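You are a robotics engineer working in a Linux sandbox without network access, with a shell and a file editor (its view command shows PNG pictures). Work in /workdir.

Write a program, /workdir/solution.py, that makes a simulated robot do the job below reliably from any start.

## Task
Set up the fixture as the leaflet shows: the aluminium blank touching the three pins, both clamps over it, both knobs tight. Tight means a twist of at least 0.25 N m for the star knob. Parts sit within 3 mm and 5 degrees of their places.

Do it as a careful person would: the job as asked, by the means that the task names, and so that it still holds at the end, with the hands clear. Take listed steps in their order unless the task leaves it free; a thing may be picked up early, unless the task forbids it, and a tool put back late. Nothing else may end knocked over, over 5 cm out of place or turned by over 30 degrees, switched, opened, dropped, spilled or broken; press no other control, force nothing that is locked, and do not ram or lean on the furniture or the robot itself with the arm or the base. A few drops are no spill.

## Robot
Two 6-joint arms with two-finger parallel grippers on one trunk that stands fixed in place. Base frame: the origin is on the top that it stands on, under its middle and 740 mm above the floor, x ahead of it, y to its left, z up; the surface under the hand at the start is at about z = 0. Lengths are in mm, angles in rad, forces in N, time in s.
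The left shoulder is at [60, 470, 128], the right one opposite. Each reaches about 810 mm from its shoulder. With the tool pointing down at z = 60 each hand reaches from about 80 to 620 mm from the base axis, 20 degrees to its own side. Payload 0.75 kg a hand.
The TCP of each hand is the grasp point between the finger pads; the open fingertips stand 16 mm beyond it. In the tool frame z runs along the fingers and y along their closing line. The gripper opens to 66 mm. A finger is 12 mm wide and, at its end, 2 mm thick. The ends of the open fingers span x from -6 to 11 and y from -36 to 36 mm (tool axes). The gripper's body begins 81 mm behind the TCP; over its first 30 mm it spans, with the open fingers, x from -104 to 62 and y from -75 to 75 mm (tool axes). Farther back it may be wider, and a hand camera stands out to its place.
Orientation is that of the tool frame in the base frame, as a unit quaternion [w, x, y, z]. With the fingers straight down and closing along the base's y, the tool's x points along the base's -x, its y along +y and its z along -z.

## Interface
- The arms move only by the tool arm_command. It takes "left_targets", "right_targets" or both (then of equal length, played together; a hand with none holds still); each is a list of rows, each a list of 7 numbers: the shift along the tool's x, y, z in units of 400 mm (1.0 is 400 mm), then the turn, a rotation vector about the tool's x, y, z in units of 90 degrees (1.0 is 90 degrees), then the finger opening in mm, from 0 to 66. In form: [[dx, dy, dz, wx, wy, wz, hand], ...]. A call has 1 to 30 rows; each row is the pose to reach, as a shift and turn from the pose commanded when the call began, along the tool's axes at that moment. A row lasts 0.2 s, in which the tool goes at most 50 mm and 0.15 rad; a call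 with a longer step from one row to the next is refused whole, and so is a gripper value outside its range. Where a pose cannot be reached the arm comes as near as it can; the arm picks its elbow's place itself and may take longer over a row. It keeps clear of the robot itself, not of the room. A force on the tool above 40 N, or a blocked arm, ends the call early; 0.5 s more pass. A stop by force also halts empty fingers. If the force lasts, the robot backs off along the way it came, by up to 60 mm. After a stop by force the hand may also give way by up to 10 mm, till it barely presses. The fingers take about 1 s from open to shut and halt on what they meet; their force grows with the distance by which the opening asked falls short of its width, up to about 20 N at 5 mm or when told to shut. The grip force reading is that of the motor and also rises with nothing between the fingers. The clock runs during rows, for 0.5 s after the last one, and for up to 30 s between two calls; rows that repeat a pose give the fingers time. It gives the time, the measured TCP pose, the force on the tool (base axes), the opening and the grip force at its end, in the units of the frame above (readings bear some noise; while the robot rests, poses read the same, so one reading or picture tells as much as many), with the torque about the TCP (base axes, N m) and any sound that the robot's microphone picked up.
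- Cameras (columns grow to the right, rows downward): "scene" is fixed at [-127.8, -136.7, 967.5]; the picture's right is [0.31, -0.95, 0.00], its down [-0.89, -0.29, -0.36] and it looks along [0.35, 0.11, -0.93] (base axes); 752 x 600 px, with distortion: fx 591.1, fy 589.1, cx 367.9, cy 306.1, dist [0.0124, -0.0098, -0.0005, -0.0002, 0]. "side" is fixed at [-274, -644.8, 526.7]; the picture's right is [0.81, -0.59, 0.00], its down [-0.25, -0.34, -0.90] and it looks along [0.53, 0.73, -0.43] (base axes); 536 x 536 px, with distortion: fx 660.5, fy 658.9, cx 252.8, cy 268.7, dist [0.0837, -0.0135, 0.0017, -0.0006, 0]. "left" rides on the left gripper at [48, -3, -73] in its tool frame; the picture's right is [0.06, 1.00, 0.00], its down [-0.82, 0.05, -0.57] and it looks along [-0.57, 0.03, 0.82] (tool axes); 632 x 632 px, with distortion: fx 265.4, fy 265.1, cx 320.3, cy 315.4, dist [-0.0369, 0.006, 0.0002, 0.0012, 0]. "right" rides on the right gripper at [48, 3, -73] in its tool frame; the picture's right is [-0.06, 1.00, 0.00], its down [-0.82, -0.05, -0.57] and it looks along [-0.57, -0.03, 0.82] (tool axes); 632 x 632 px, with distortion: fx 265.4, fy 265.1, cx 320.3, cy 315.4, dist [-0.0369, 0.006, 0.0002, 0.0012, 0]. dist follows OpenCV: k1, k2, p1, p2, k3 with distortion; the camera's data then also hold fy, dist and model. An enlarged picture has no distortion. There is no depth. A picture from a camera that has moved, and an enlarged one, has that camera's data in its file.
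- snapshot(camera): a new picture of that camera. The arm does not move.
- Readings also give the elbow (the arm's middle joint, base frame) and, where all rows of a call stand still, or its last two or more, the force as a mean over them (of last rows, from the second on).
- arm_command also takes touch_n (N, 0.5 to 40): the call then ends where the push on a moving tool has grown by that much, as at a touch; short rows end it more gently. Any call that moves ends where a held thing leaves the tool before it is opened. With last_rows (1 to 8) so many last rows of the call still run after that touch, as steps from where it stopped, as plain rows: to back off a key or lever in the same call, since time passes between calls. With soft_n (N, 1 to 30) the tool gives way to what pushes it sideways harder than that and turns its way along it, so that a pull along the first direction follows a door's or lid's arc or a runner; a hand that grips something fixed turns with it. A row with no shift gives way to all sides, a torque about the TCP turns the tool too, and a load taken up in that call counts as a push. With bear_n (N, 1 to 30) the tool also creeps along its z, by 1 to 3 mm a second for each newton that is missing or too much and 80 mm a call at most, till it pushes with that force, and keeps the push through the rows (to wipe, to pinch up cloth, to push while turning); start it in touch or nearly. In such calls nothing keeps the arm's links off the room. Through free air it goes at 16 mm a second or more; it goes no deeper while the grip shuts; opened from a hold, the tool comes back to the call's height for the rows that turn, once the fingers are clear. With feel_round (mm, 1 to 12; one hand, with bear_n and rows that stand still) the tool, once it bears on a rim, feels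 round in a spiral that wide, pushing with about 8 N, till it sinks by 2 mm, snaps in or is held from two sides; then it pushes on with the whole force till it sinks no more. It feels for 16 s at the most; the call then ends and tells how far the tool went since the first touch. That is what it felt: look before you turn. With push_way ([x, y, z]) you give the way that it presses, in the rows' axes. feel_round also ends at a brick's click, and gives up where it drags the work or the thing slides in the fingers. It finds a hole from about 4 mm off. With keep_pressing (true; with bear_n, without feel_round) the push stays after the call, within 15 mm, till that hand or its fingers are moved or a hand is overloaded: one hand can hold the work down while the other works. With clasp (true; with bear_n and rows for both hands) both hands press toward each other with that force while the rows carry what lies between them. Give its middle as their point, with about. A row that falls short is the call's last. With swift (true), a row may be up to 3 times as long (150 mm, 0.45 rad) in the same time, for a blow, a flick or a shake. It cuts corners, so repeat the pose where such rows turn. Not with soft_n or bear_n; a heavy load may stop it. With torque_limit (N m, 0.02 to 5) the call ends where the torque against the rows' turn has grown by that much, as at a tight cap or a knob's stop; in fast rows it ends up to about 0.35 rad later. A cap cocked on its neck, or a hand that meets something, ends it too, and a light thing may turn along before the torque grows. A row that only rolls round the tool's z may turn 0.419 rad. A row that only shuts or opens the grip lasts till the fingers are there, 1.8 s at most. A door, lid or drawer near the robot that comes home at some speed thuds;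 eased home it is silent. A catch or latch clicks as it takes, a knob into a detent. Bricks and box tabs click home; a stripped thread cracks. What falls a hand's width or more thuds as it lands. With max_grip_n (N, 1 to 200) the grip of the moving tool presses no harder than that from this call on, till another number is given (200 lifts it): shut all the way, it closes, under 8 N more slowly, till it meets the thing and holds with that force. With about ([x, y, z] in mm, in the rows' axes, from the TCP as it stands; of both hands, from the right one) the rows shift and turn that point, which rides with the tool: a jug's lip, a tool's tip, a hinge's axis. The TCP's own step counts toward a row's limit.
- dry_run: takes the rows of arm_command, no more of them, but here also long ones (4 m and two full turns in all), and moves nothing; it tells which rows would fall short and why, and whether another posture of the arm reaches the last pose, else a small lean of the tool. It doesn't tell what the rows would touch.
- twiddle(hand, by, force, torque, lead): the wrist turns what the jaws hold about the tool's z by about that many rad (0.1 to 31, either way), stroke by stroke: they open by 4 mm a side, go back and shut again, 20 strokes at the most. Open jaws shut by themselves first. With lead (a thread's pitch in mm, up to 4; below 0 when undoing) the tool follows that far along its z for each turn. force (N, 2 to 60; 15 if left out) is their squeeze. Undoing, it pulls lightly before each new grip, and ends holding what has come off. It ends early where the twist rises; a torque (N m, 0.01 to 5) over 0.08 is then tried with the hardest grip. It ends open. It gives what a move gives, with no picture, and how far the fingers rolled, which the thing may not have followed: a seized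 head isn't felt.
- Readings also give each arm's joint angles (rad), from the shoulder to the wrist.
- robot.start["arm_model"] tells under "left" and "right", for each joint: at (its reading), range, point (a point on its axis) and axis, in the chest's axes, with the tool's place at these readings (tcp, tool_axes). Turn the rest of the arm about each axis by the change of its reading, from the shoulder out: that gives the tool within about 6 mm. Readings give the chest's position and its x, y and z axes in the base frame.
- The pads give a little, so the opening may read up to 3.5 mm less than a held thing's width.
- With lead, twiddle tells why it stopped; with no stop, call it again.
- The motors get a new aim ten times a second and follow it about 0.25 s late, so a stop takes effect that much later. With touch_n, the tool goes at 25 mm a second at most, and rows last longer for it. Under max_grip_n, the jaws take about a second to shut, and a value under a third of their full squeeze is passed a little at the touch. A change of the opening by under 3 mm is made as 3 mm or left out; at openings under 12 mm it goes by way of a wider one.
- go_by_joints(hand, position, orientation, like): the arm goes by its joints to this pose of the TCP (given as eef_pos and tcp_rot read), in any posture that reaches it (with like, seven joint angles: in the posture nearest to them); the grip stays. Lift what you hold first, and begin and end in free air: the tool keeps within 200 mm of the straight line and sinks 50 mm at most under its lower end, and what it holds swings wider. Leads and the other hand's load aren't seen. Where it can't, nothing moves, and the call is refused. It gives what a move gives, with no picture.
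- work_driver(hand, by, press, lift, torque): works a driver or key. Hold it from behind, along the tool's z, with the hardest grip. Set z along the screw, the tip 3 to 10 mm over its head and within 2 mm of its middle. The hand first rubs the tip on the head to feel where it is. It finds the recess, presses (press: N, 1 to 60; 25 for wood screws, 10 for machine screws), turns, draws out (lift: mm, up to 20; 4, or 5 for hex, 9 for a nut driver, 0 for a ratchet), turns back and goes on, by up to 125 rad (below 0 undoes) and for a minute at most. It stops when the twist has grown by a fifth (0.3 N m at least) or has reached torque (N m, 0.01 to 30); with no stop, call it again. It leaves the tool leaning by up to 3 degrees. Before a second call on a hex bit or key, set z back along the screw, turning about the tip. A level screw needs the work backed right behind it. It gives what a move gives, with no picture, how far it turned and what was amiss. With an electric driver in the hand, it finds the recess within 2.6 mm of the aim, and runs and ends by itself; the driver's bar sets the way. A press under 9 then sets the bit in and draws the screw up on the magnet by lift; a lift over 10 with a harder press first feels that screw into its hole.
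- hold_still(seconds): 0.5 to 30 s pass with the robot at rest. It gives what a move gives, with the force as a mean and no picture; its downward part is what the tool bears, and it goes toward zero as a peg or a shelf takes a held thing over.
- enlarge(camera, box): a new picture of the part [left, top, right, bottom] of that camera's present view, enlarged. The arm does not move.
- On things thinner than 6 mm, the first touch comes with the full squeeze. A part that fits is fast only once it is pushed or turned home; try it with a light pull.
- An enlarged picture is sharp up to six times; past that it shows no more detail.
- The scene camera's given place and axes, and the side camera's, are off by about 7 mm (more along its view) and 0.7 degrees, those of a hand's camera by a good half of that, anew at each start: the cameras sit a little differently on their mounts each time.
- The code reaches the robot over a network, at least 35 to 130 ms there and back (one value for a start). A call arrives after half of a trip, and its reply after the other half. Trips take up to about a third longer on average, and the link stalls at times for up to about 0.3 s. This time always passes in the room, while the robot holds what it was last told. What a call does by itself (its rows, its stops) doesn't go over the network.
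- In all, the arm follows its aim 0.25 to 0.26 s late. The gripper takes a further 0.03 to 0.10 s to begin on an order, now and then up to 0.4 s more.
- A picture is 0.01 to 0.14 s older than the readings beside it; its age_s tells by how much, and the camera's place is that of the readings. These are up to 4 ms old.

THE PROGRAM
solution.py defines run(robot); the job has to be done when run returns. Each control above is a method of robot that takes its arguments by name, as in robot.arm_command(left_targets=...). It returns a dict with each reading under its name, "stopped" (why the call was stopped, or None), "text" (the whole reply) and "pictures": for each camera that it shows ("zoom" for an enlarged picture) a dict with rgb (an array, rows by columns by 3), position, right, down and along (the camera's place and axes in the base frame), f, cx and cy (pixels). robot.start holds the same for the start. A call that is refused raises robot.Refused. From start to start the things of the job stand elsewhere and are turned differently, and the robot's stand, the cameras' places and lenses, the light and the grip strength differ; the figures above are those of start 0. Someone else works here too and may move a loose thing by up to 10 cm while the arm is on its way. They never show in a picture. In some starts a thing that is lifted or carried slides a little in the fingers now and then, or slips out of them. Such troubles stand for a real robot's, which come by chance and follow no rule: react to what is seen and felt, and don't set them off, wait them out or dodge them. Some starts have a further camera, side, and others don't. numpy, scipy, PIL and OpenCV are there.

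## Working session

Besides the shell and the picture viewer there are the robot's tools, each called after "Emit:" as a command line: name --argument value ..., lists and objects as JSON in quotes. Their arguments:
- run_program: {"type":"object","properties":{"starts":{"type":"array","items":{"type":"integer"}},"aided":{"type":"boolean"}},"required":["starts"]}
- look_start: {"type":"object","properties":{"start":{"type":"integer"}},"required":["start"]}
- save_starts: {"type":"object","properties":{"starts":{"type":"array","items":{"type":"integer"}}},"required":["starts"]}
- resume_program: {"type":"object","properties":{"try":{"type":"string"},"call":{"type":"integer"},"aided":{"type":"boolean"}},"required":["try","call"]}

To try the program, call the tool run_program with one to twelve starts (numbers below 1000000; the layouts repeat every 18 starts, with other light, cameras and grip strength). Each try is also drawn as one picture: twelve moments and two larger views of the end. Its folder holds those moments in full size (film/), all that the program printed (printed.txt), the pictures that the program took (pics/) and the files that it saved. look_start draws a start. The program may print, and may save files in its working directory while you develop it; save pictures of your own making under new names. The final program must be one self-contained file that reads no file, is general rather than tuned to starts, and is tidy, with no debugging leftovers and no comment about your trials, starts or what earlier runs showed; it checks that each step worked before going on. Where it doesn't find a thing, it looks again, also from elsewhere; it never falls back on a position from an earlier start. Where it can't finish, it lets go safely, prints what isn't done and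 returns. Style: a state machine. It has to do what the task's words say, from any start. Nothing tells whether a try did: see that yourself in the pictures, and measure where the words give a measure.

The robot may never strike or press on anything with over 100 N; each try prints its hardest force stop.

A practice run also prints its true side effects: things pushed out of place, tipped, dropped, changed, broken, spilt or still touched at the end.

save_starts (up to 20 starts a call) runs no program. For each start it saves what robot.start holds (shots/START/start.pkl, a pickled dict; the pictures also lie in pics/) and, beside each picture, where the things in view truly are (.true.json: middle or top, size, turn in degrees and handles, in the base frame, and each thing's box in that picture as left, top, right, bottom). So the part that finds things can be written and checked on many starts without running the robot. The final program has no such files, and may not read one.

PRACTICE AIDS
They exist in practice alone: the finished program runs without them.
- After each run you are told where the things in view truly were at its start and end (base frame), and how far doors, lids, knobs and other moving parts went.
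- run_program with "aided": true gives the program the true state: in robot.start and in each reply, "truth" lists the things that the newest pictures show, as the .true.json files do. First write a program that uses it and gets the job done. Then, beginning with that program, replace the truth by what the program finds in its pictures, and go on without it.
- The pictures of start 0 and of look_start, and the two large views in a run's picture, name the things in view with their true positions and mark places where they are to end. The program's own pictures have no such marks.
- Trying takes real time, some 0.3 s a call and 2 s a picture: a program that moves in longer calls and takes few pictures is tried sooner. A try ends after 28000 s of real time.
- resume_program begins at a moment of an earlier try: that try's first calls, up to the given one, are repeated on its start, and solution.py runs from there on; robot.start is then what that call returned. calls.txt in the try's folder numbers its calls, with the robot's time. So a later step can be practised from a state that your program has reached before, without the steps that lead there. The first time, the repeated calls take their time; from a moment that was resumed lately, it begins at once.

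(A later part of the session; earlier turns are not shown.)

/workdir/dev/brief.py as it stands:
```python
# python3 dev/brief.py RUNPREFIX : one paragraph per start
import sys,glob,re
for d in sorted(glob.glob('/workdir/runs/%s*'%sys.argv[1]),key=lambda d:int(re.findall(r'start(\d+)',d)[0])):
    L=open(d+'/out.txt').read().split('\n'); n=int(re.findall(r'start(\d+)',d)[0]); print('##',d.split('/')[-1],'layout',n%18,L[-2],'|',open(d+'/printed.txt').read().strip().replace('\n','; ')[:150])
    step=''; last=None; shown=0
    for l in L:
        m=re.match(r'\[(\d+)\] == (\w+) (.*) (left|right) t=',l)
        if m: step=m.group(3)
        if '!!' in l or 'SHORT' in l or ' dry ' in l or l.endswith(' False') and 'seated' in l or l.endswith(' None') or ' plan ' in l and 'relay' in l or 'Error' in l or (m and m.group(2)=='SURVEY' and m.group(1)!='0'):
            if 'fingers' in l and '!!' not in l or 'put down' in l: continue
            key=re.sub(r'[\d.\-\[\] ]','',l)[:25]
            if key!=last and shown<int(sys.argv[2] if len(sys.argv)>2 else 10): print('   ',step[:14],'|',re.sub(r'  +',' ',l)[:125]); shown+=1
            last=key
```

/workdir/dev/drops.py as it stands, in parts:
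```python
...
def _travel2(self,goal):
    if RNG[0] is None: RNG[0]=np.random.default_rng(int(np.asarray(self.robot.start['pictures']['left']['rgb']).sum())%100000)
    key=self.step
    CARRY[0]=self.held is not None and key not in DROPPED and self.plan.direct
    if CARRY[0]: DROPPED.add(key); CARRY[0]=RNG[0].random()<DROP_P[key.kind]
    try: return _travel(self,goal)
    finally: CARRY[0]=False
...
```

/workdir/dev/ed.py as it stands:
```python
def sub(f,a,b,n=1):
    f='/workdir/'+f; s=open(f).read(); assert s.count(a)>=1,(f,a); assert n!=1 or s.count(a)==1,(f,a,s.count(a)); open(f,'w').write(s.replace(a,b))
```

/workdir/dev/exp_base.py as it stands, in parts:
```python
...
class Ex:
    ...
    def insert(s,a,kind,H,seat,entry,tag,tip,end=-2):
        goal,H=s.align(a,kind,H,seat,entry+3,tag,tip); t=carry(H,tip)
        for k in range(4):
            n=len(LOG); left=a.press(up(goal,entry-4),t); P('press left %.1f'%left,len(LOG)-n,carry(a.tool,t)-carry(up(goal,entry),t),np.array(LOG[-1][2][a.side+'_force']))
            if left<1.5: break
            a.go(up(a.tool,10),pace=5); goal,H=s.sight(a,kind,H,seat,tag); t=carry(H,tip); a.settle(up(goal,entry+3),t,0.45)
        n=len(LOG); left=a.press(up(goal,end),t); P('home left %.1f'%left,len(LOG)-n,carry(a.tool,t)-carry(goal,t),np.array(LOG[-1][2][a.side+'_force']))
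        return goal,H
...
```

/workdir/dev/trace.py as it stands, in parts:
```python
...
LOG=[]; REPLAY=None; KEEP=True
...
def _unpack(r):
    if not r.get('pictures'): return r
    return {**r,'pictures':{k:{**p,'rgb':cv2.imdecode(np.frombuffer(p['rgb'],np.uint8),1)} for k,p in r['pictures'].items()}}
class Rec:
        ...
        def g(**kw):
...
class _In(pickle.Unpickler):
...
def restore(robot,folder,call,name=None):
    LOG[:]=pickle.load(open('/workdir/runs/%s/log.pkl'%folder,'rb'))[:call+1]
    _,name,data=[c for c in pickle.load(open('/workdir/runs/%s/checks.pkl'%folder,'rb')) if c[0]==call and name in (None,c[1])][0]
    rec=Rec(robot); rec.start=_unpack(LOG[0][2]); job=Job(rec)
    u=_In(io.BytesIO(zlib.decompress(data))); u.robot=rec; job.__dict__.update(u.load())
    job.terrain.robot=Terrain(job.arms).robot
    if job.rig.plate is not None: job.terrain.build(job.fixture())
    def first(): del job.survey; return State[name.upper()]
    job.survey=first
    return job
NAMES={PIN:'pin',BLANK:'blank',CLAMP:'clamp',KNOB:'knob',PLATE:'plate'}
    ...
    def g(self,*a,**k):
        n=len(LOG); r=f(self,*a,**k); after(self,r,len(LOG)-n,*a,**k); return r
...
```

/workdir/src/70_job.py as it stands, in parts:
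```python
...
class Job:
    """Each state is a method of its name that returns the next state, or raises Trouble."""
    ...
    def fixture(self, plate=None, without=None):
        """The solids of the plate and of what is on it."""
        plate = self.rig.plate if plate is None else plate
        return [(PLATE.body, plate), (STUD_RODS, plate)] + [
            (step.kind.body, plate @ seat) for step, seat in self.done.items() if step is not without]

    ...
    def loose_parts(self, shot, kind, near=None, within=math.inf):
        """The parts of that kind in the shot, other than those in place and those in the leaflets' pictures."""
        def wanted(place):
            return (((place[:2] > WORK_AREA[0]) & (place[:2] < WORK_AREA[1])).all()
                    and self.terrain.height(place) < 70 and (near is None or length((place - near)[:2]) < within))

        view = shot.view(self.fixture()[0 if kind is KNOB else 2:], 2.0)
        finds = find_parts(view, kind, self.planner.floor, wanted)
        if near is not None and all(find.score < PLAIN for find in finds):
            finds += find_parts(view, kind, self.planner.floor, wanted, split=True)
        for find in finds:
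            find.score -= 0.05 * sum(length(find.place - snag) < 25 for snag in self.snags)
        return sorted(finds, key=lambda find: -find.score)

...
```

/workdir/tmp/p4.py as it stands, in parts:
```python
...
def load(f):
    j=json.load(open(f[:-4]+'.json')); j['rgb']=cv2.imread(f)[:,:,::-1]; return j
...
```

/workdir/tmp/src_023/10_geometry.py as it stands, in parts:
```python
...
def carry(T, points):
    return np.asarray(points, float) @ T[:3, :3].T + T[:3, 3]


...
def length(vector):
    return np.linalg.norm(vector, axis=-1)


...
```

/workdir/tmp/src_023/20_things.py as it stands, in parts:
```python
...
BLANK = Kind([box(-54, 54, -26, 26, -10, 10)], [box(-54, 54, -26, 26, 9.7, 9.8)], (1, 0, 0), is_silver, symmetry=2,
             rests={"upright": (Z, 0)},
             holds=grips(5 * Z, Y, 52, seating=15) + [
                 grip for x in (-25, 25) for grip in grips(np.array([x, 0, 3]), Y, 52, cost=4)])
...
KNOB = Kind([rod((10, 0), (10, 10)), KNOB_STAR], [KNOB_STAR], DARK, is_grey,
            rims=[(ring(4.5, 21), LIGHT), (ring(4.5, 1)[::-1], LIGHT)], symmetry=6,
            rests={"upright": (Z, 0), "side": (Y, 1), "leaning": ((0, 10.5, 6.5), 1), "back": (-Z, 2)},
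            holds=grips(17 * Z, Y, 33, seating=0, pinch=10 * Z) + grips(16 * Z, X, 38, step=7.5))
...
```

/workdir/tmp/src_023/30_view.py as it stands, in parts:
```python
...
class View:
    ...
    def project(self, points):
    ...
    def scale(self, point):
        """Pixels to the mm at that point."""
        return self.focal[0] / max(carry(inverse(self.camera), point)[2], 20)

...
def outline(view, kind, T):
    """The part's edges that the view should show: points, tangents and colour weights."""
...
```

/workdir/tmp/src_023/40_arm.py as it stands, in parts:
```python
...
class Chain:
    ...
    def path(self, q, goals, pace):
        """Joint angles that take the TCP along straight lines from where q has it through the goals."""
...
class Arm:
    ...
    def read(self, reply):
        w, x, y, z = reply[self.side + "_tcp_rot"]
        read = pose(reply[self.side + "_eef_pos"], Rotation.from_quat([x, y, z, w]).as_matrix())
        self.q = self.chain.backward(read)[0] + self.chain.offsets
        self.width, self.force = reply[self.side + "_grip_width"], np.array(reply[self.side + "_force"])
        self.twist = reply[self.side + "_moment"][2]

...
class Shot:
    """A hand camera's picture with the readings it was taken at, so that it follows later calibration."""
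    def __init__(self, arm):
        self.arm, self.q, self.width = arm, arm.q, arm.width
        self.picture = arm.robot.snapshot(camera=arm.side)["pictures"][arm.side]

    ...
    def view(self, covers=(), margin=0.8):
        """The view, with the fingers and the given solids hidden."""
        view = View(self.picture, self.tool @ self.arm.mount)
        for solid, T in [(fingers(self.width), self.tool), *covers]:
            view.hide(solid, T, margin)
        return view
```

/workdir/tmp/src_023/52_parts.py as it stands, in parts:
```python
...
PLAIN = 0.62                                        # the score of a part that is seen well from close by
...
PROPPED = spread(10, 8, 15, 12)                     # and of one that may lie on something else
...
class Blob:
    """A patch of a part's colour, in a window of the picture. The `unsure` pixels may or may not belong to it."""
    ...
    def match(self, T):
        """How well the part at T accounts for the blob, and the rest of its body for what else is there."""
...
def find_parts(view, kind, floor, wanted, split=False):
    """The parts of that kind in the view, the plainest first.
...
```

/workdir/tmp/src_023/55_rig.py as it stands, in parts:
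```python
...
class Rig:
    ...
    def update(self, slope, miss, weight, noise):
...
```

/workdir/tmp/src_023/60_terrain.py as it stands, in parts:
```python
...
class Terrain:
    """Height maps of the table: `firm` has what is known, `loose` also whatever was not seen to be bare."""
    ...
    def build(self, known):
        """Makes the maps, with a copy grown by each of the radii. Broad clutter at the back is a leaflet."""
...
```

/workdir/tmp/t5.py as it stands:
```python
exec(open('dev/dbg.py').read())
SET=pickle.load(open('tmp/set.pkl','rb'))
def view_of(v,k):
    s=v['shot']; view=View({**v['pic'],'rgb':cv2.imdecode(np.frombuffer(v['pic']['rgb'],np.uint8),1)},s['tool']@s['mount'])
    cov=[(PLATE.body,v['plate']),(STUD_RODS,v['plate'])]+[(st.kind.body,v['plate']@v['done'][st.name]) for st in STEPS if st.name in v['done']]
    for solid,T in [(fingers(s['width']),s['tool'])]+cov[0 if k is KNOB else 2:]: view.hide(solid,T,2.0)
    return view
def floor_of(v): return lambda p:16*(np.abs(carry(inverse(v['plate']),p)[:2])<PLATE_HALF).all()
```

```bash
cd /workdir; python3 dev/brief.py 024 14 | grep -v 'dry ' | cut -c1-125 | sed 's/Stopped stopped in row//; s/!! Stopped dropped on purpose//' | grep -v '\] *$'
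```

```text
## 024_start9 layout 9 [902] cpu 116 | 
    blank against  | [217] !! DROPPED at [41.7 81.1 72.6] row 15 of 28
    blank against  | [225] plan left relay w 52 o 66.0 c 4 tilt 4 at [259.1 159.5 23.8] q [ 1. 0.2 2. -0.1 0.9 -1.5] effort 1
    knob tight on  | [444] !! DROPPED at [ 51.8 -78.6 51. ] row 21 of 31
    knob tight on  | [458] !! Trouble the part is not where it was
    knob tight on  | [482] == SURVEY knob tight on D3 right t=727
    knob tight on  | [626] == SURVEY knob tight on B6 left t=976
    knob tight on  | [685] plan right relay w 38 o 60 c 0 tilt 43 at [297.7 -84.2 21.8] q [ 0.8 0.8 1.3 0.6 1.6 -2.4] effort 
    knob tight on  | [688] !! Trouble the part is not where it was
    knob tight on  | [696] plan left relay w 38 o 60 c 0 tilt 37 at [299.1 -75.7 19. ] q [ 1. 0.9 1. -0.7 1.2 -1.6] effort 4.
## 024_start10 layout 10 [777] cpu 108 | Not done: knob tight on B6 (the plate or the part was not found)
    pin in A4 | [111] !! DROPPED at [ 57.5 -41.8 58.5] row 21 of 31
    blank against  | [231] !! DROPPED at [ 42.2 -25.9 95.3] row 19 of 29
    clamp on D3 | [314] !! DROPPED at [-78.3 -32.5 77.8] row 14 of 25
    clamp on D3 | [322] plan right relay w 24 o 33 c 4 tilt 3 at [410.3 -99.8 52.1] q [ 0.8 0.6 1.3 -0. 1.2 -0.1] effort 4.6
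    knob tight on  | [638] !! DROPPED at [63.2 51. 80.7] row 19 of 27
    knob tight on  | [658] == SURVEY knob tight on B6 left t=1012
    knob tight on  | [715] == SURVEY knob tight on B6 right t=1113
    knob tight on  | [750] == SURVEY knob tight on B6 left t=1182
## 024_start11 layout 11 [605] cpu 119 | Not done: clamp on B6 (dropped on purpose); Not done: knob tight on D3; Not done: kn
    blank against  | [211] !! DROPPED at [-56.1 27.2 72.1] row 25 of 31
    clamp on D3 | [285] !! DROPPED at [ 11.7 -58.6 84.2] row 12 of 21
    clamp on D3 | [293] plan left relay w 24 o 46 c 0 tilt 7 at [235.1 16.7 38.9] q [1.3 0.5 1.5 0.2 1.1 1.7] effort 1.6
    clamp on D3 | [334] !! Trouble the fingers did not close on the part
    clamp on D3 | [342] plan left relay w 12 o 21 c 0 tilt 30 at [254.3 17.8 35.5] q [ 1. 0.7 1.2 -0.5 1.5 -1. ] effort 5.9
    clamp on B6 | [492] !! DROPPED at [30.1 80.9 86.2] row 21 of 31
    clamp on B6 | [501] plan left relay w 12 o 34 c 0 tilt 17 at [401.3 -18.7 27.7] q [ 0.9 0.8 1.1 -0.2 1.1 -0.1] effort 2.1
    clamp on B6 | [506] plan right relay w 12 o 34 c 0 tilt 1 at [403.5 -22.1 21.8] q [ 0.9 0.9 0.8 -0. 1.5 1.5] effort 2.9
## 024_start12 layout 12 [579] cpu 73 | Not done: knob tight on D3 (the part is not seen in the fingers); Not done: knob tigh
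    pin in B1 | [166] !! DROPPED at [-82.9 68. 56.5] row 18 of 31
    pin in B1 | [174] plan right relay w 16 o 38 c 0 tilt 46 at [ 127.2 -125.4 24.6] q [ 1.8 0.3 2.2 -1.1 1. 2.8] effort 4.4
    blank against  | [288] !! DROPPED at [ 39.7 -29.1 99. ] row 22 of 31
    knob tight on  | [482] !! DROPPED at [-34.2 -85.1 75.4] row 8 of 17
    knob tight on  | [490] plan right relay w 38 o 60 c 0 tilt 7 at [362.2 -76.7 25.6] q [0.9 0.7 1.3 0.1 1.3 0.8] effort 14.
    knob tight on  | [509] !! Trouble the part is not seen in the fingers
## 024_start13 layout 13 [485] cpu 61 | Not done: knob tight on D3 (the part is not seen in the fingers); Not done: knob tigh
    clamp on B6 | [311] !! DROPPED at [ 48.9 -82.3 51.1] row 12 of 31
    knob tight on  | [390] !! DROPPED at [76.4 87.6 44.1] row 23 of 31
    knob tight on  | [414] !! Trouble the part is not seen in the fingers
## 024_start15 layout 15 [792] cpu 106 | Not done: knob tight on D3 (the part is not seen in the fingers); Not done: knob tig
    pin in A4 | [102] !! DROPPED at [-5.3 61.3 62.2] row 16 of 22
    clamp on B6 | [349] !!  11 (left hand): the held thing left the tool; the commanded pose is now the
    clamp on B6 | [357] plan left relay w 32 o 54 c 4 tilt 4 at [415.7 55.1 22.6] q [ 0.9 0.8 1.1 0.1 1.3 -1.3] effort 0.4
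    knob tight on  | [696] !! DROPPED at [ 2.3 29.2 66.2] row 17 of 29
    knob tight on  | [726] !! Trouble the part is not seen in the fingers
## 024_start17 layout 17 [708] cpu 89 | Not done: knob tight on B6 (the plate or the part was not found)
    blank against  | [220] !! DROPPED at [-60.1 53.2 75.3] row 24 of 31
    clamp on D3 | [338] seated clamp on D3 0.80 share 0.92 [-1.1 -0.3 -1. 0.3 -0.1 -8.4] z -1.0 False
    clamp on B6 | [401] !!  15 (right hand): the held thing left the tool; the commanded pose is now th
    knob tight on  | [487] !! DROPPED at [13.7 5.1 74.4] row 14 of 23
    knob tight on  | [605] == SURVEY knob tight on B6 right t=916
    knob tight on  | [627] == SURVEY knob tight on B6 left t=960
    knob tight on  | [654] == SURVEY knob tight on B6 right t=1003
    knob tight on  | [676] == SURVEY knob tight on B6 left t=1049
## 024_start24 layout 6 [941] cpu 119 | 
    pin in A4 | [110] !! DROPPED at [-46.7 81.2 61.9] row 25 of 31
    pin in A4 | [118] plan left relay w 16 o 38 c 0 tilt 0 at [391.1 104. 18.5] q [ 0.8 0.6 1.4 0. 1.1 -0.6] effort 0.7
    blank against  | [307] !! DROPPED at [-104.8 72.6 73.6] row 26 of 31
    blank against  | [334] !!  5 (left hand): the held thing left the tool; the commanded pose is now t
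    knob tight on  | [501] plan left relay w 38 o 60 c 0 tilt 12 at [314.1 212.2 27.2] q [ 0.8 0.1 2.2 0.1 0.6 -0.2] effort 2
    knob tight on  | [557] !! DROPPED at [-117.1 12.7 50.9] row 8 of 26
    knob tight on  | [565] plan left relay w 38 o 60 c 0 tilt 37 at [282.1 186.6 21.7] q [ 0.8 0.6 1.5 -0.1 1.6 -0.2] effort 
    knob tight on  | [777] !! Trouble the part is not where it was
    knob tight on  | [792] == SURVEY knob tight on B6 left t=1233
## 024_start31 layout 13 [1023] cpu 148 | 
    pin in A2 | [64] !! DROPPED at [-72.9 80. 60.3] row 20 of 27
    pin in A2 | [72] plan left relay w 16 o 38 c 0 tilt 0 at [448.1 102.8 18.5] q [0.8 0.8 1.1 0. 1.3 2.7] effort 2.7
    pin in B1 | [276] !! DROPPED at [-103.8 -27.9 57.2] row 16 of 25
    pin in B1 | [284] plan right relay w 16 o 38 c 2 tilt 14 at [271.4 78.4 23.5] q [ 1.3 0.8 1. -0.3 1.2 -0.6] effort 5.3
    pin in B1 | [389] !! Trouble the part is not where it was
    pin in B1 | [397] plan right relay w 16 o 38 c 0 tilt 0 at [ 347.4 -374.6 18.5] q [ 0.3 0.1 2.2 -0.1 0.9 -1.8] effort 0.1
    knob tight on  | [890] !! DROPPED at [111.7 51.6 68.4] row 24 of 31
     | [1022] seated clamp on D3 0.63 share 1.00 [-0.6 0.6 -1.9 0.2 0.1 3.8] z -1.9 False
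## 024_start54 layout 0 [585] cpu 62 | 
```

```bash
cd /workdir && f(){ awk -F'[][]' '$2>='$2' && $2<='$3 runs/024_start$1/out.txt | grep -E 'plan|parts|load|!!' | grep -v 'pin\b' | sed 's/  */ /g' | cut -c1-175; echo; }; f 12 482 516; f 13 390 418; f 15 696 730; f 11 492 530 | head -24; ls runs/024_start{12,13,15}/n0{49,50,39,40,41,70,71,72}*  2>/dev/null | sed 's/runs.024_start//' | tr '\n' ' '
```

```text
[482] !! DROPPED at [-34.2 -85.1 75.4] row 8 of 17
[482] !! Stopped dropped on purpose
[488] parts knob [('upright', 357, -77, 16, 0.7, 0.0)]
[490] plan right relay w 38 o 60 c 0 tilt 7 at [362.2 -76.7 25.6] q [0.9 0.7 1.3 0.1 1.3 0.8] effort 14.2
[493] parts knob [('upright', 356, -77, 16, 0.72, 0.0)]
[509] !! Trouble the part is not seen in the fingers
[513] !! Trouble the part is not seen in the fingers

[390] !! DROPPED at [76.4 87.6 44.1] row 23 of 31
[390] !! Stopped dropped on purpose
[396] parts knob [('upright', 395, -146, 17, 0.65, 0.0)]
[397] plan right direct w 33 o 55 c 0 tilt 0 at [ 395.4 -146.1 27.7] q [ 0.8 0.5 1.5 -0.1 1.2 1.2] effort 0.1
[400] parts knob [('upright', 394, -146, 16, 0.63, 0.0)]
[414] !! Trouble the part is not seen in the fingers
[418] !! Trouble the part is not seen in the fingers

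[696] !! DROPPED at [ 2.3 29.2 66.2] row 17 of 29
[696] !! Stopped dropped on purpose
[704] parts knob []
[709] parts knob [('upright', 166, -148, 16, 0.9, 0.0)]
[710] plan right direct w 33 o 55 c 0 tilt 0 at [ 166. -147.9 26.6] q [ 1.3 0.2 2.1 -0. 0.9 1. ] effort 0.1
[713] parts knob [('upright', 165, -148, 16, 0.93, 0.0)]
[726] !! Trouble the part is not seen in the fingers
[730] !! Trouble the part is not seen in the fingers

[492] !! DROPPED at [30.1 80.9 86.2] row 21 of 31
[492] !! Stopped dropped on purpose
[499] parts clamp [('left', 402, -10, 16, 0.81, 0.0)]
[501] plan left relay w 12 o 34 c 0 tilt 17 at [401.3 -18.7 27.7] q [ 0.9 0.8 1.1 -0.2 1.1 -0.1] effort 2.1
[504] parts clamp [('left', 404, -10, 12, 0.58, 0.0), ('heel', 388, 5, 35, 0.57, 0.0)]
[506] plan right relay w 12 o 34 c 0 tilt 1 at [403.5 -22.1 21.8] q [ 0.9 0.9 0.8 -0. 1.5 1.5] effort 2.9
[511] parts clamp [('left', 401, -10, 16, 0.74, 0.0)]
[513] plan left relay w 12 o 34 c 0 tilt 18 at [400.5 -18.5 27.7] q [ 0.9 0.8 1.1 -0.2 1.1 -0.1] effort 2.8
[517] parts clamp [('left', 404, -10, 12, 0.58, 0.0), ('left', 404, -10, 12, 0.57, 0.0)]
[519] plan right relay w 12 o 34 c 0 tilt 0 at [403.3 -22.2 22.2] q [ 0.9 0.9 0.9 -0. 1.4 1.5] effort 2.7
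[523] parts clamp [('left', 400, -10, 16, 0.88, 0.0), ('heel', 383, 7, 55, 0.57, 19.0)]
[525] plan left relay w 12 o 34 c 0 tilt 19 at [399.9 -18.3 27.6] q [ 0.9 0.8 1.1 -0.2 1.1 -0.1] effort 2.8
[529] parts clamp [('heel', 385, 9, 41, 0.62, 0.0), ('heel', 385, 9, 41, 0.6, 0.0)]

12/n0402_seated_clamp.jpg 12/n0406_find.jpg 12/n0410_find.jpg 12/n0493_find.jpg 13/n0396_find.jpg 13/n0400_find.jpg 15/n0397_find.jpg 15/n0402_find.jpg 15/n0503_load.jpg 15/n0506_load.jpg 15/n0704_find.jpg 15/n0709_find.jpg 15/n0713_find.jpg 
```

```bash
cd /workdir && cat > tmp/pc.py <<'E'
# python3 tmp/pc.py out cols size run:call[:o] ... : the raw picture of that call (or its overlay), top part
import sys,pickle,cv2,numpy as np,glob
out,cols,size=sys.argv[1],int(sys.argv[2]),int(sys.argv[3]); ims=[]; C={}
for a in sys.argv[4:]:
    p=a.split(':'); run=glob.glob('/workdir/runs/%s_start%s'%tuple(p[0].split('_')))[0]; c=int(p[1])
    if len(p)>2: im=cv2.imread(sorted(glob.glob(run+'/n%04d*'%c))[0])
    else:
        if run not in C: C={run:pickle.load(open(run+'/log.pkl','rb'))}
        L=C[run]
        while L[c][0]!='snapshot': c-=1
        im=cv2.imdecode(np.frombuffer(list(L[c][2]['pictures'].values())[0]['rgb'],np.uint8),1)[:442,:,::-1]; im=(255*(im/255)**0.75).astype(np.uint8)
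    im=cv2.resize(im,(size,int(size*0.7)),interpolation=cv2.INTER_CUBIC); cv2.putText(im,a,(3,15),0,0.5,(0,255,255),1); ims.append(im)
while len(ims)%cols: ims.append(ims[0]*0)
cv2.imwrite(out,np.vstack([np.hstack(ims[i:i+cols]) for i in range(0,len(ims),cols)]))
E
python3 tmp/pc.py tmp/g.png 3 520 024_12:493:o 024_12:509 024_13:400:o 024_13:414 024_15:713:o 024_15:726 024_11:504:o 024_11:523:o 024_11:529:o
```

```text
(no output)
```

View /workdir/tmp/g.png

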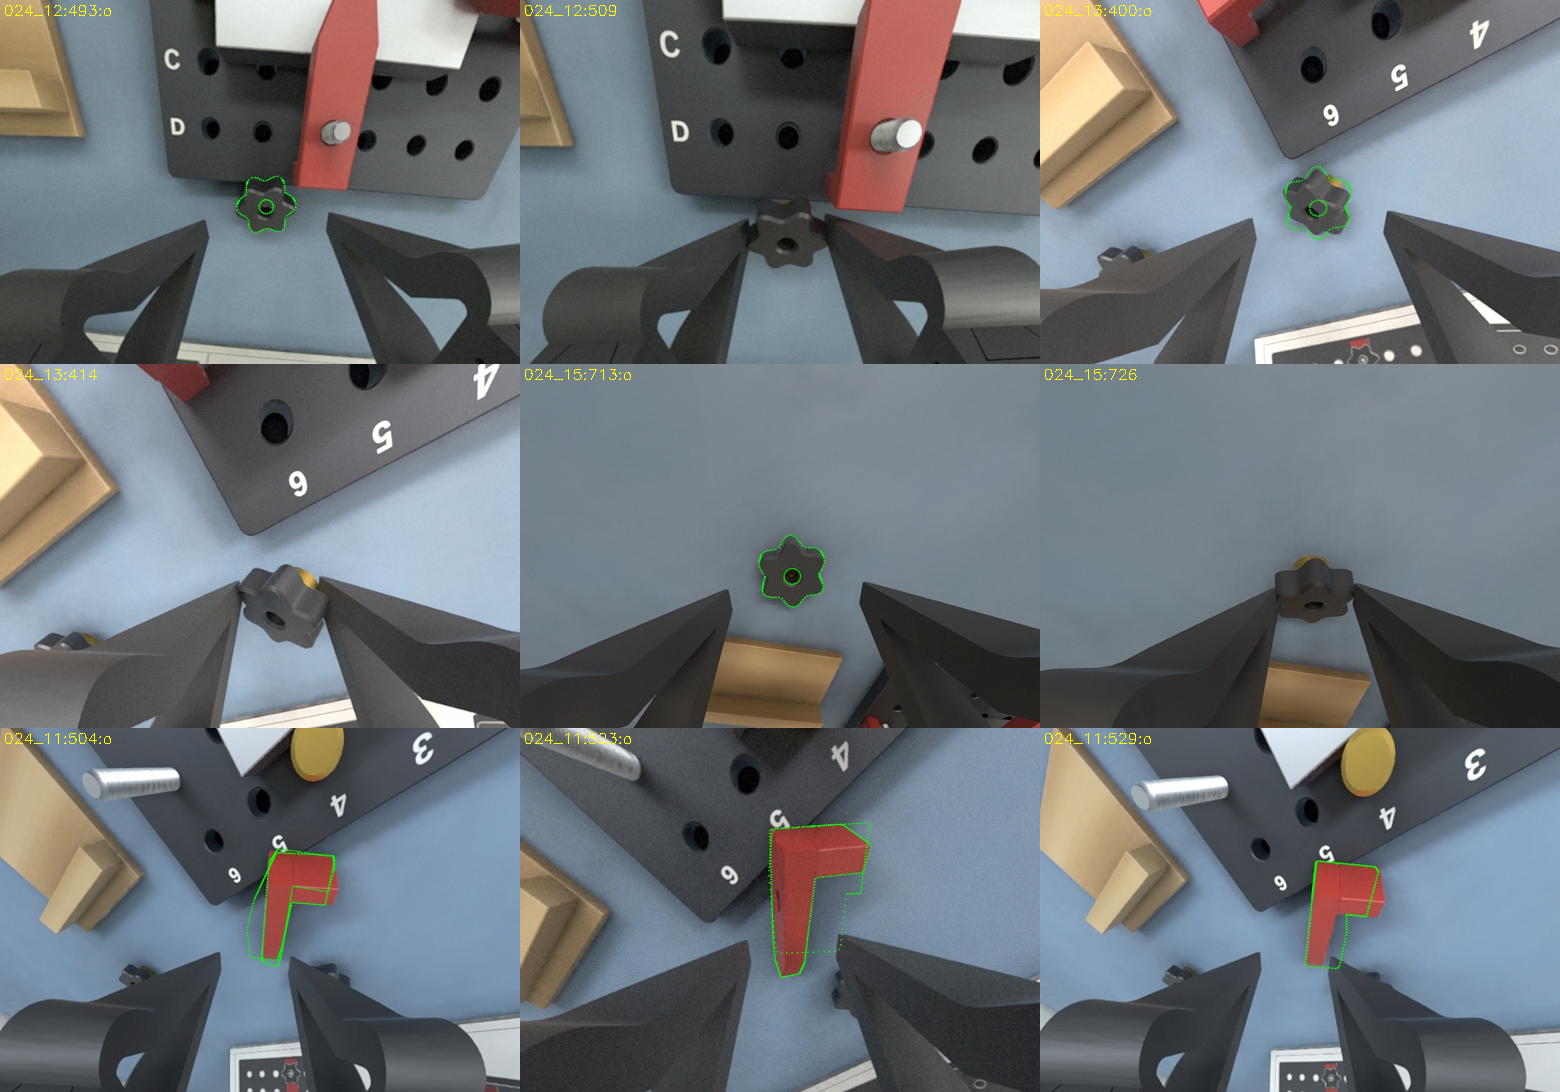

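```bash
cd /workdir && python3 - <<'E'
import glob,re
rows=[]
for f in sorted(glob.glob('runs/0[12][0-9]*/out.txt')):
    if f<'runs/019': continue
    step=''
    for l in open(f):
        m=re.match(r'\[(\d+)\] == (\w+) (\w+)',l)
        if m: step=m.group(3); st=m.group(2)
        m=re.search(r' plan (\w+) (\w+) w (\d+)',l)
        if m: w=m.group(3)
        m=re.search(r' settle \d+ \[(.*?)\]',l)
        if m: se=m.group(1)
        m=re.match(r'\[(\d+)\]  load ([\d.]+) \[(.*?)\] vs plan \[(.*?)\] w ([\d.]+)',l)
        if m and step=='knob':
            b=[float(x) for x in m.group(4).split()]
            rows.append((w,st,float(m.group(2)),b,float(m.group(5)),f[5:-8],m.group(1)))
import numpy as np
np.set_printoptions(precision=1,suppress=True,linewidth=200)
for w in ('33','38'):
    for st in ('GRASP','SEAT','RELAY'):
        R=[r for r in rows if r[0]==w and r[1]==st]
        if not R: continue
        B=np.array([r[3] for r in R]); print(w,st,len(R),'score',np.percentile([r[2] for r in R],[0,10,50]).round(2).tolist(),'med',np.median(B,0),'std',B.std(0),'max',np.abs(B).max(0),'w',np.percentile([r[4] for r in R],[0,50,100]))
for r in rows:
    if abs(r[3][4])>4 or r[2]<0.5: print(r)
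E
awk -F'[][]' '$2>=713 && $2<=726' runs/024_start15/out.txt | cut -c1-100; awk -F'[][]' '$2>=520 && $2<=560' runs/021_start4/out.txt | cut -c1-120 | head -20
```

```text
33 GRASP 75 score [0.55, 0.81, 0.88] med [-0.3  0.   0.1  0.  -1.   0. ] std [1.1 0.2 1.  0.2 2.7 0.5] max [ 7.1  0.4  5.   0.8 22.1  1.5] w [31.9 32.2 32.6]
33 SEAT 123 score [0.54, 0.72, 0.8] med [-0.6  0.   0.3 -0.1 -0.9  0. ] std [1.2 0.2 1.6 0.4 4.  1. ] max [ 7.6  0.9 11.   0.9 31.2  3.8] w [31.9 32.2 32.6]
33 RELAY 2 score [0.89, 0.89, 0.9] med [-1.  -0.1  0.8 -0.1 -1.9 -0.1] std [0.2 0.1 0.4 0.1 0.4 0.1] max [1.1 0.1 1.2 0.2 2.3 0.1] w [31.9 32.  32.1]
38 GRASP 13 score [0.54, 0.7, 0.89] med [-0.5 -0.1  0.8  0.  -0.6  0. ] std [1.8 0.1 2.  0.3 1.7 0.2] max [5.  0.2 5.8 0.8 3.6 0.5] w [36.  36.2 37. ]
38 RELAY 13 score [0.62, 0.72, 0.88] med [-0.6 -0.1  0.9 -0.1 -1.1  0. ] std [1.9 0.1 2.1 0.4 2.8 0.3] max [5.5 0.2 5.9 0.8 7.6 0.6] w [36.  36.2 37. ]
('33', 'GRASP', 0.55, [7.1, 0.4, 5.0, 0.4, 22.1, -0.5], 32.2, '021_start4', '536')
('33', 'SEAT', 0.54, [7.0, 0.6, 10.9, 0.4, 28.1, -0.8], 32.2, '021_start4', '539')
('33', 'SEAT', 0.57, [7.6, 0.9, 11.0, -0.4, 31.2, -1.5], 32.2, '021_start4', '542')
('38', 'RELAY', 0.69, [-0.3, -0.1, 2.5, -0.8, 7.6, 0.2], 37.0, '024_start24', '522')
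[713]  parts knob [('upright', 165, -148, 16, 0.93, 0.0)]
[713]  settle 0 [0.5 0.2 0. ]
[723]  press 10 [ 0.1 -0.3 -0.2] strain 0.0 F [0.3 0.2 1.9]
[723]  settle 0 [ 0.1 -0.3  0.8]
[726] !! Trouble the part is not seen in the fingers
[726] == RECOVER knob tight on D3 right t=1102
[520]  parts knob [('upright', 402, -164, 15, 0.94, '')]
[522]  settle 2 [ 0.6  0.  -2.6]
[533]  press 11 [-0.3 -0.1 -1.6] strain 0.0 F [-1.3 -0.3  1.8]
[533]  settle 0 [-0.3 -0.1 -0.6]
[536]  load 0.55 [ 0.9  0.8  0.5  0.2  2.  -0.5] vs plan [ 7.1  0.4  5.   0.4 22.1 -0.5] w 32.2
[536] == SEAT knob tight on D3 right t=837
[537]  route [[400, -166, 53], [386, -149, 53], [372, -132, 57], [358, -114, 68], [344, -97, 75], [330, -79, 97], [316, 
[539]  load 0.54 [-0.1  0.2  5.9  0.   6.  -0.3] vs plan [ 7.   0.6 10.9  0.4 28.1 -0.8] w 32.2
[539]  plate 0.80 255 [-0.3 -0.1 -0.8  0.2 -0.1 -0.1]
[541]  settle 2 [-0.6 -0.2 -1.1]
[542]  load 0.57 [ 0.7  0.4  0.1 -1.   3.  -0.4] vs plan [ 7.6  0.9 11.  -0.4 31.2 -1.5] w 32.2
[542]  plate 0.88 251 [-0.3  0.3 -0.9  0.4  0.2  0.1]
[545]  settle 3 [ 0.2 -0.3 -0.3]
[548]  press 3 [-0.2  0.8 -0.2] strain 0.0 F [ 3.1  5.  -0.3]
[552]  press 4 [-0.9  0.7  2.6] strain 7.0 F [-0.4 -0.5 11.1]
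[555] == VERIFY knob tight on D3 right t=864
[556]  plate 0.88 277 [-0.1  0.2 -0.8  0.3  0.  -0. ]
[556]  seated knob tight on D3 0.74 share 0.00 [-0.1 -0.   0.2  0.2 -0.2  5.8] z 39.2 True
[556] == TIGHTEN knob tight on D3 right t=864
[558]  roll -1.05 -> -2.66 twist -0.08 w 54.8 [ 1.3  1.5 -2.9]
```

```bash
cd /workdir && f(){ awk -F'[][]' '$2>='$2' && $2<='$3 runs/024_start$1/out.txt | grep -E 'plan|parts|!!' | sed 's/  */ /g' | cut -c1-130 | head -$4; echo; }; f 10 638 660 6; f 17 487 500 4; f 9 444 482 9; python3 tmp/pc.py tmp/g.png 3 520 024_10:644 024_10:648 024_17:493 024_15:704 024_9:450 024_9:458
```

```text
[638] !! DROPPED at [63.2 51. 80.7] row 19 of 27
[638] !! Stopped dropped on purpose
[644] parts knob []
[648] parts knob []
[654] parts knob []
[658] parts knob []

[487] !! DROPPED at [13.7 5.1 74.4] row 14 of 23
[487] !! Stopped dropped on purpose
[493] parts knob []
[497] parts knob [('upright', 68, -278, 15, 0.92, 0.0)]

[444] !! DROPPED at [ 51.8 -78.6 51. ] row 21 of 31
[444] !! Stopped dropped on purpose
[450] parts knob [('back', 292, -83, 7, 0.45, 0.0)]
[454] parts knob [('upright', 140, -225, 16, 0.95, 0.0)]
[455] plan right direct w 33 o 55 c 0 tilt 0 at [ 140.1 -225. 27.1] q [ 1.3 -0.1 2.4 0. 0.8 1.4] effort 0.2
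[458] parts knob []
[458] !! Trouble the part is not where it was
[464] parts knob []
[469] parts knob [('side', 507, 266, 20, 0.49, 0.0)]
```

View /workdir/tmp/g.png

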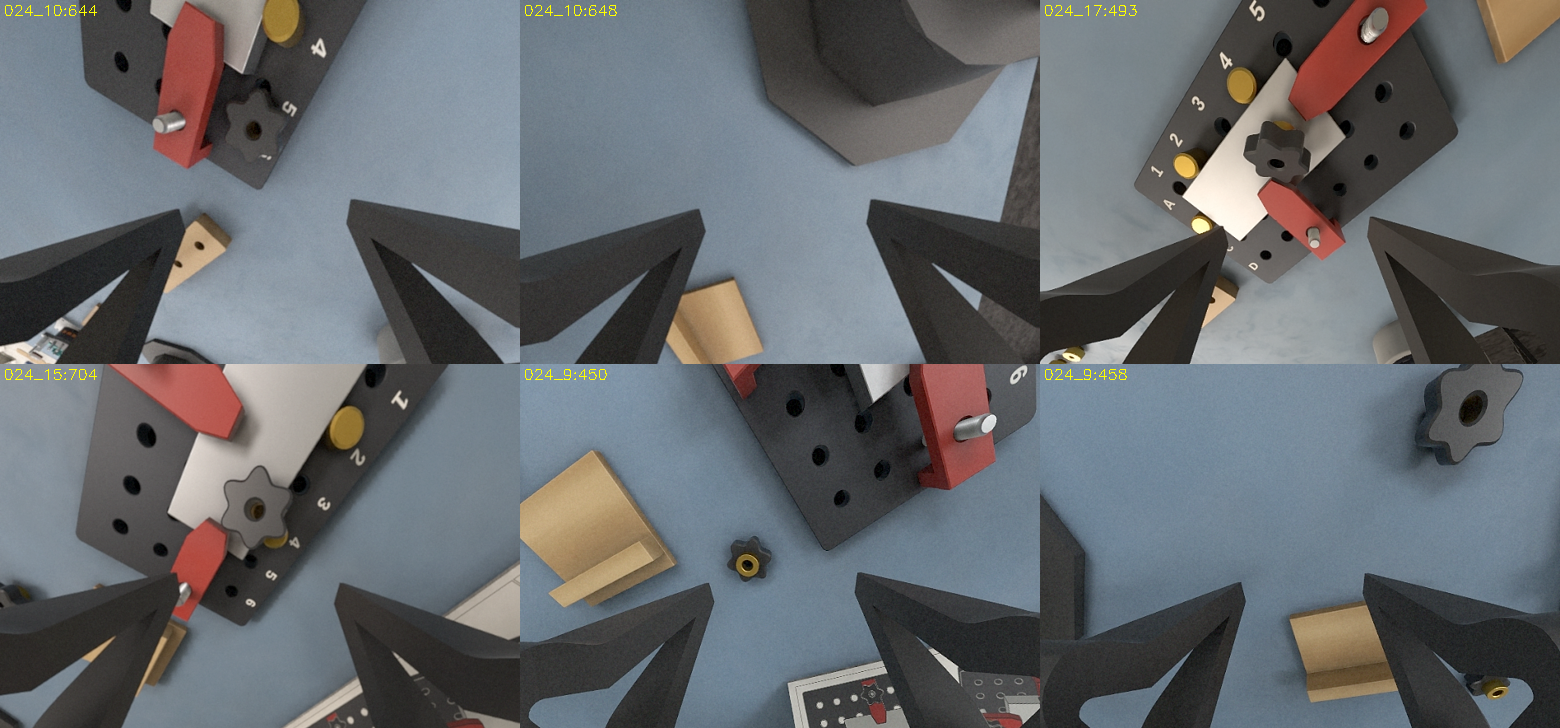

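```bash
cd /workdir && cat tmp/t8.py dev/offline.py | cut -c1-220; sed -n 1,40p tmp/t7.py | cut -c1-220
```

```text
# python3 tmp/t8.py run lo hi : re-run the close finds of a run
exec(open('dev/dbg.py').read())
import sys,time
run,lo,hi=sys.argv[1],int(sys.argv[2]),int(sys.argv[3])
L=pickle.load(open('runs/%s/log.pkl'%run,'rb')); V=[v for v in pickle.load(open('runs/%s/views.pkl'%run,'rb')) if lo<=v['call']<=hi and (v['near'] is not None or len(sys.argv)>4)]
src=open('tmp/t5.py').read(); exec(src[src.index('def view_of'):]); ims=[]
for v in V:
    s=v['shot']; v['pic']=L[s['index']][2]['pictures'][s['side']]; k=KINDS[v['kind']]; view=view_of(v,k); t=time.time()
    w=lambda p:v['near'] is None or length((p-v['near'])[:2])<v['within']
    F=find_parts(view,k,floor_of(v),w)
    if v['near'] is not None and all(f.score<PLAIN for f in F): F=sorted(F+find_parts(view,k,floor_of(v),w,True),key=lambda f:-f.score)
    print(v['call'],[(f.rest,*np.round(f.place).astype(int).tolist(),round(float(f.score),2),f.floor,round(angle_between(f.pose[2,:3],k.rests[f.rest][2,:3])/DEG)) for f in F[:2]],'%.1fs'%(time.time()-t))
    if F: ims.append(draw(view,[(k,F[0].pose)],size=200))
if ims: grid(ims[:40],'tmp/g.png',8)
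# restore a checkpoint offline:  python3 dev/offline.py RUN call state script   (JOB is the job; fake robot replays snapshots if STEP)
import sys, os, glob, pickle, shutil
os.chdir('/workdir')
src=''.join(open(f).read()+'\n\n' for f in sorted(glob.glob('src/*.py'))+['dev/trace.py'])
open('tmp/off_lib.py','w').write(src)
exec(compile(src,'/workdir/tmp/off_lib.py','exec'))
sys.path.insert(0,'/workdir/tmp'); from grid import grid
np.set_printoptions(precision=2,suppress=True,linewidth=170)
FULL=pickle.load(open('runs/%s/log.pkl'%sys.argv[1],'rb'))
class End(BaseException): pass
class Fake:
    class Refused(Exception): pass
    def __getattr__(s,n):
        if n=='dry_run': return lambda **k:{'text':''}
        raise End()
JOB=J=restore(Fake(),sys.argv[1],int(sys.argv[2]),sys.argv[3])
def shot_at(i):
    """The Shot of a logged snapshot, with the checkpoint's calibration."""
    side=FULL[i][1]['camera']; arm=[a for a in J.arms if a.side==side][0]
    arm.read([l[2] for l in FULL[:i] if l[0]=='arm_command'][-1])
    s=Shot.__new__(Shot); s.arm,s.q,s.width=arm,arm.q,arm.width; s.picture={**_unpack(FULL[i][2])['pictures'][side],'_t':i}; return s
script=open(sys.argv[4]).read()
shutil.rmtree('tmp/off',ignore_errors=True); os.makedirs('tmp/off'); os.chdir('tmp/off')
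try: exec(script)
except End: pass
if os.path.exists('out.txt'): print(open('out.txt').read()[-3000:])
# detection scores vs layout truth:  python3 tmp/t7.py kind [lo hi]
exec(open('tmp/t5.py').read())
import collections,time; SPLIT=bool(os.environ.get("SPLIT"))
name={'knob':'star knob','pin':'locating pin','clamp':'strap clamp','blank':'aluminium blank'}[sys.argv[1]]; k=KINDS[sys.argv[1]]
lo,hi=map(float,sys.argv[2:4]) if len(sys.argv)>3 else (0.5,0.7)
good=collections.defaultdict(list); bad=[]; miss=0; ims=[]; used=collections.defaultdict(list); t0=time.time()
first=min(i for i,s in enumerate(STEPS) if s.kind is k)
for v in SET:
    if len(v['done'])>first and v['kind']!=sys.argv[1]: continue
    if SPLIT and v["near"] is None: continue
    cam=v['shot']['tool']@v['shot']['mount']
    if any(length(step_between(cam,c)[:3])<15 for c in used[v['run'][4:]]): continue
    used[v['run'][4:]].append(cam)
    view=view_of(v,k); F=[f for f in find_parts(view,k,floor_of(v),lambda p:-20<p[0]<505 and abs(p[1])<560,SPLIT) if f.place[0]<505]
    T=[np.array(c) for n,c in v['truth'] if n==name]
    for f in F:
        true=min(length((f.place-c)[:2]) for c in T)<16; d=length(f.place-cam[:3,3])
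        (good['near' if d<230 else 'far'] if true else bad).append(round(float(f.score),2))
        if (true and d<230 and (f.score<hi or f.rest!='upright')) or (not true and f.score>lo):
            im=draw(view,[(k,f.pose)],size=125); cv2.putText(im,'%s %d %s'%(v['run'][1:3]+v['run'][9:],v['call'],f.rest[:4]),(2,10),0,0.35,(0,255,255),1); cv2.putText(im,'%.2f'%f.score,(2,120),0,0.45,(0,255,0) if true el
for n in good: print(n,len(good[n]),np.percentile(good[n],[0,5,10,25,50,90]))
print('false',len(bad),sorted(bad)[-25:],'t',int(time.time()-t0))
ims.sort(key=lambda x:(x[0],x[1]*(-1 if x[0] else 1))); a=[i[2] for i in ims if not i[0]][:30]+[i[2] for i in ims if i[0]][:30]
if a: grid(a,'tmp/g.png',10)
```

```bash
cd /workdir && python3 - <<'E'
import sys; sys.path.insert(0,'dev')
from ed import sub
sub('src/70_job.py','''        view = shot.view(self.fixture()[0 if kind is KNOB else 2:], 2.0)
        finds = find_parts(view, kind, self.planner.floor, wanted)
        if near is not None and all(find.score < PLAIN for find in finds):
            finds += find_parts(view, kind, self.planner.floor, wanted, split=True)
''','''        covers = [(solid, T) for solid, T in self.fixture()[2:] if solid is not BLANK.body]
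        finds = find_parts(shot.view(self.fixture() if kind is KNOB else covers, 2.0), kind, self.planner.floor, wanted)
        if near is not None and all(find.score < PLAIN for find in finds):
            finds += find_parts(shot.view(covers, 2.0), kind, self.planner.floor, wanted, split=True)
''')
E
cat > dev/cases.py <<'E'
# exec'd helper: at(run,call) restores the job as it was at that picture and gives (J, shot, view record)
import sys, os, glob, pickle, shutil, time
os.chdir('/workdir'); SRC=os.environ.get('SRC','src')
exec(compile(''.join(open(f).read()+'\n\n' for f in sorted(glob.glob(SRC+'/*.py'))+['dev/trace.py']),'lib','exec'))
def P(*a): pass
def note(*a,**k): pass
np.set_printoptions(precision=2,suppress=True,linewidth=170)
KINDS={v:k for k,v in NAMES.items()}
class Fake:
    class Refused(Exception): pass
    def dry_run(s,**k): return {'text':''}
_C={}
def data(run):
    if run not in _C: _C.clear(); _C[run]=[pickle.load(open('runs/%s/%s.pkl'%(run,n),'rb')) for n in ('log','checks','views')]
    return _C[run]
def at(name,call):
    global JOB
    run=name if 'start' in name else name.replace('_','_start'); L,C,V=data(run); LOG[:]=L
    _,state,blob=[c for c in C if c[0]<call][-1]; rec=Rec(Fake()); rec.start=_unpack(L[0][2]); J=Job(rec)
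    u=_In(io.BytesIO(zlib.decompress(blob))); u.robot=rec; J.__dict__.update(u.load()); J.terrain.robot=Terrain(J.arms).robot; J.terrain.build(J.fixture()); JOB=J
    i=call
    while L[i][0]!='snapshot': i-=1
    side=L[i][1]['camera']; arm=[a for a in J.arms if a.side==side][0]; arm.read([l[2] for l in L[:i] if l[0]=='arm_command'][-1])
    s=Shot.__new__(Shot); s.arm,s.q,s.width=arm,arm.q,arm.width; s.picture={**_unpack(L[i][2])['pictures'][side],'_t':i}
    return J,s,([v for v in V if v['call']==call] or [None])[0]
def crop(view,items,text,size=250,around=None,half=45):
    c=around if around is not None else carry(items[0][1],items[0][0].middle); p=view.project(c); r=half*view.scale(c); z=size/(2*r)
    im=cv2.warpAffine((255*(view.rgb[:,:,::-1]/255)**0.7).astype(np.uint8),np.array([[z,0,-z*(p[0]-r)],[0,z,-z*(p[1]-r)]]),(size,size),flags=cv2.INTER_CUBIC)
    for k,T in items:
        for q in (view.project(carry(T,outline(view,k,T)[0]))-p+r)*z:
            if np.abs(q).max()<5000: cv2.circle(im,tuple(np.int32(q*16)),12,(0,255,0),-1,cv2.LINE_AA,4)
    cv2.putText(im,text,(2,12),0,0.4,(0,255,255),1); return im
def sheet(ims,cols,out='/workdir/tmp/g.png'):
    ims=list(ims)
    while len(ims)%cols: ims.append(ims[0]*0)
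    cv2.imwrite(out,np.vstack([np.hstack(ims[i:i+cols]) for i in range(0,len(ims),cols)]))
def brief(F,n=3): return [(f.rest,*np.round(f.place).astype(int).tolist(),round(float(f.score),2),f.floor) for f in F[:n]]
E
cat > tmp/c1.py <<'E'
exec(open('/workdir/dev/cases.py').read())
ims=[]
for a in sys.argv[1:]:
    name,call=a.split(':'); J,s,v=at(name,int(call)); k=KINDS[v['kind']]; t=time.time()
    F=J.loose_parts(s,k,v['near'],v['within']); print(a,brief(F),'%.1fs'%(time.time()-t))
    ims.append(crop(s.view(),[(k,f.pose) for f in F[:1]],a,around=None if F else v['near']))
sheet(ims,6)
E
python3 tmp/c1.py 024_10:644 024_17:493 024_15:704 024_9:450 024_13:396 024_13:400 024_12:488 024_12:493 024_11:504 024_11:517 024_11:523 024_11:529
```

```text
024_10:644 [('leaning', 322, -31, 33, 0.57, 16.0), ('upright', 282, -11, 51, 0.51, 35.0), ('side', 284, -49, 33, 0.43, 16.0)] 1.3s
024_17:493 [('upright', 303, -51, 52, 0.62, 16.0), ('leaning', 287, -73, 33, 0.55, 16.0), ('side', 323, -61, 52, 0.46, 35.0)] 1.4s
024_15:704 [('upright', 316, 43, 51, 0.67, 35.0), ('upright', 310, 78, 51, 0.36, 35.0)] 0.8s
024_9:450 [('side', 264, 87, 33, 0.62, 16.0), ('back', 292, -83, 7, 0.45, 0.0)] 0.7s
024_13:396 [('upright', 395, -146, 17, 0.65, 0.0)] 0.2s
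024_13:400 [('upright', 394, -146, 16, 0.63, 0.0)] 0.2s
024_12:488 [('upright', 357, -77, 16, 0.7, 0.0), ('upright', 491, -29, 16, 0.05, 0.0)] 0.4s
024_12:493 [('upright', 356, -77, 16, 0.72, 0.0)] 0.2s
024_11:504 [('left', 404, -10, 12, 0.58, 0.0), ('heel', 388, 5, 35, 0.57, 0.0)] 1.2s
024_11:517 [('left', 404, -10, 12, 0.58, 0.0), ('left', 404, -10, 12, 0.57, 0.0)] 1.1s
024_11:523 [('left', 400, -10, 16, 0.88, 0.0), ('heel', 383, 7, 55, 0.57, 19.0)] 1.6s
024_11:529 [('heel', 385, 9, 41, 0.62, 0.0), ('heel', 385, 9, 41, 0.6, 0.0)] 1.2s
```

```bash
cd /workdir && cat > tmp/c2.py <<'E'
exec(open('/workdir/dev/cases.py').read())
_r=Blob.refine; ALL=[]
def refine(self,rest,T,sigma,floor):
    f=_r(self,rest,T,sigma,floor); f.edge=FITS[-1][3].score; f.m=self.match(f.pose); f.pr=sigma is PROPPED; ALL.append(f); return f
Blob.refine=refine
ims=[]
for a in sys.argv[1:]:
    name,call=a.split(':'); J,s,v=at(name,int(call)); k=KINDS[v['kind']]; ALL.clear()
    F=J.loose_parts(s,k,v['near'],v['within']); seen=[]; 
    for f in sorted(ALL,key=lambda f:-f.score):
        if any(g.rest==f.rest and length(g.place-f.place)<12 for g in seen): continue
        seen.append(f)
    print(a,[(f.rest[:4],*np.round(f.place).astype(int).tolist(),'%.2f m%.2f e%.2f'%(f.score,f.m,f.edge)) for f in seen[:4]])
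    for f in (seen+seen*4)[:4]: ims.append(crop(s.view(),[(k,f.pose)],a+' '+f.rest[:4],190,half=35))
sheet(ims,8)
E
python3 tmp/c2.py 024_10:644 024_17:493 024_15:704 024_9:450 024_13:396 024_13:400 024_12:488 024_24:563
```

```text
024_10:644 [('lean', 322, -31, 33, '0.57 m0.78 e0.42'), ('lean', 315, -33, 52, '0.52 m0.74 e0.36'), ('back', 325, -26, 22, '0.52 m0.78 e0.26'), ('upri', 322, -31, 32, '0.51 m0.75 e0.20')]
024_17:493 [('upri', 303, -51, 52, '0.62 m0.81 e0.84'), ('lean', 303, -51, 52, '0.59 m0.81 e0.84'), ('side', 303, -51, 52, '0.59 m0.87 e0.28'), ('lean', 287, -73, 33, '0.55 m0.84 e0.23')]
024_15:704 [('upri', 316, 43, 51, '0.67 m0.83 e0.52'), ('back', 315, 43, 42, '0.60 m0.82 e0.45'), ('upri', 315, 43, 32, '0.52 m0.73 e0.27'), ('lean', 313, 45, 52, '0.51 m0.80 e0.20')]
024_9:450 [('side', 264, 87, 33, '0.62 m0.81 e0.49'), ('upri', 261, 89, 32, '0.55 m0.78 e0.26'), ('lean', 261, 92, 33, '0.55 m0.79 e0.33'), ('back', 264, 96, 22, '0.53 m0.77 e0.33')]
024_13:396 [('upri', 395, -146, 17, '0.65 m0.87 e0.37'), ('back', 396, -147, 7, '0.59 m0.88 e0.26'), ('lean', 396, -144, 18, '0.58 m0.84 e0.32')]
024_13:400 [('upri', 394, -146, 16, '0.63 m0.87 e0.31'), ('lean', 395, -146, 17, '0.61 m0.86 e0.35'), ('back', 396, -146, 7, '0.60 m0.86 e0.34'), ('side', 393, -143, 17, '0.48 m0.75 e0.22')]
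024_12:488 [('upri', 357, -77, 16, '0.70 m0.91 e0.43'), ('back', 359, -77, 6, '0.65 m0.89 e0.41'), ('lean', 359, -78, 17, '0.64 m0.92 e0.34'), ('upri', 491, -29, 16, '0.05 m0.08 e0.20')]
024_24:563 [('side', 274, 192, 16, '0.76 m0.90 e0.69'), ('side', 277, 191, 35, '0.59 m0.78 e0.50'), ('lean', 273, 194, 17, '0.44 m0.70 e0.36'), ('lean', 273, 193, 35, '0.33 m0.54 e0.16')]
```

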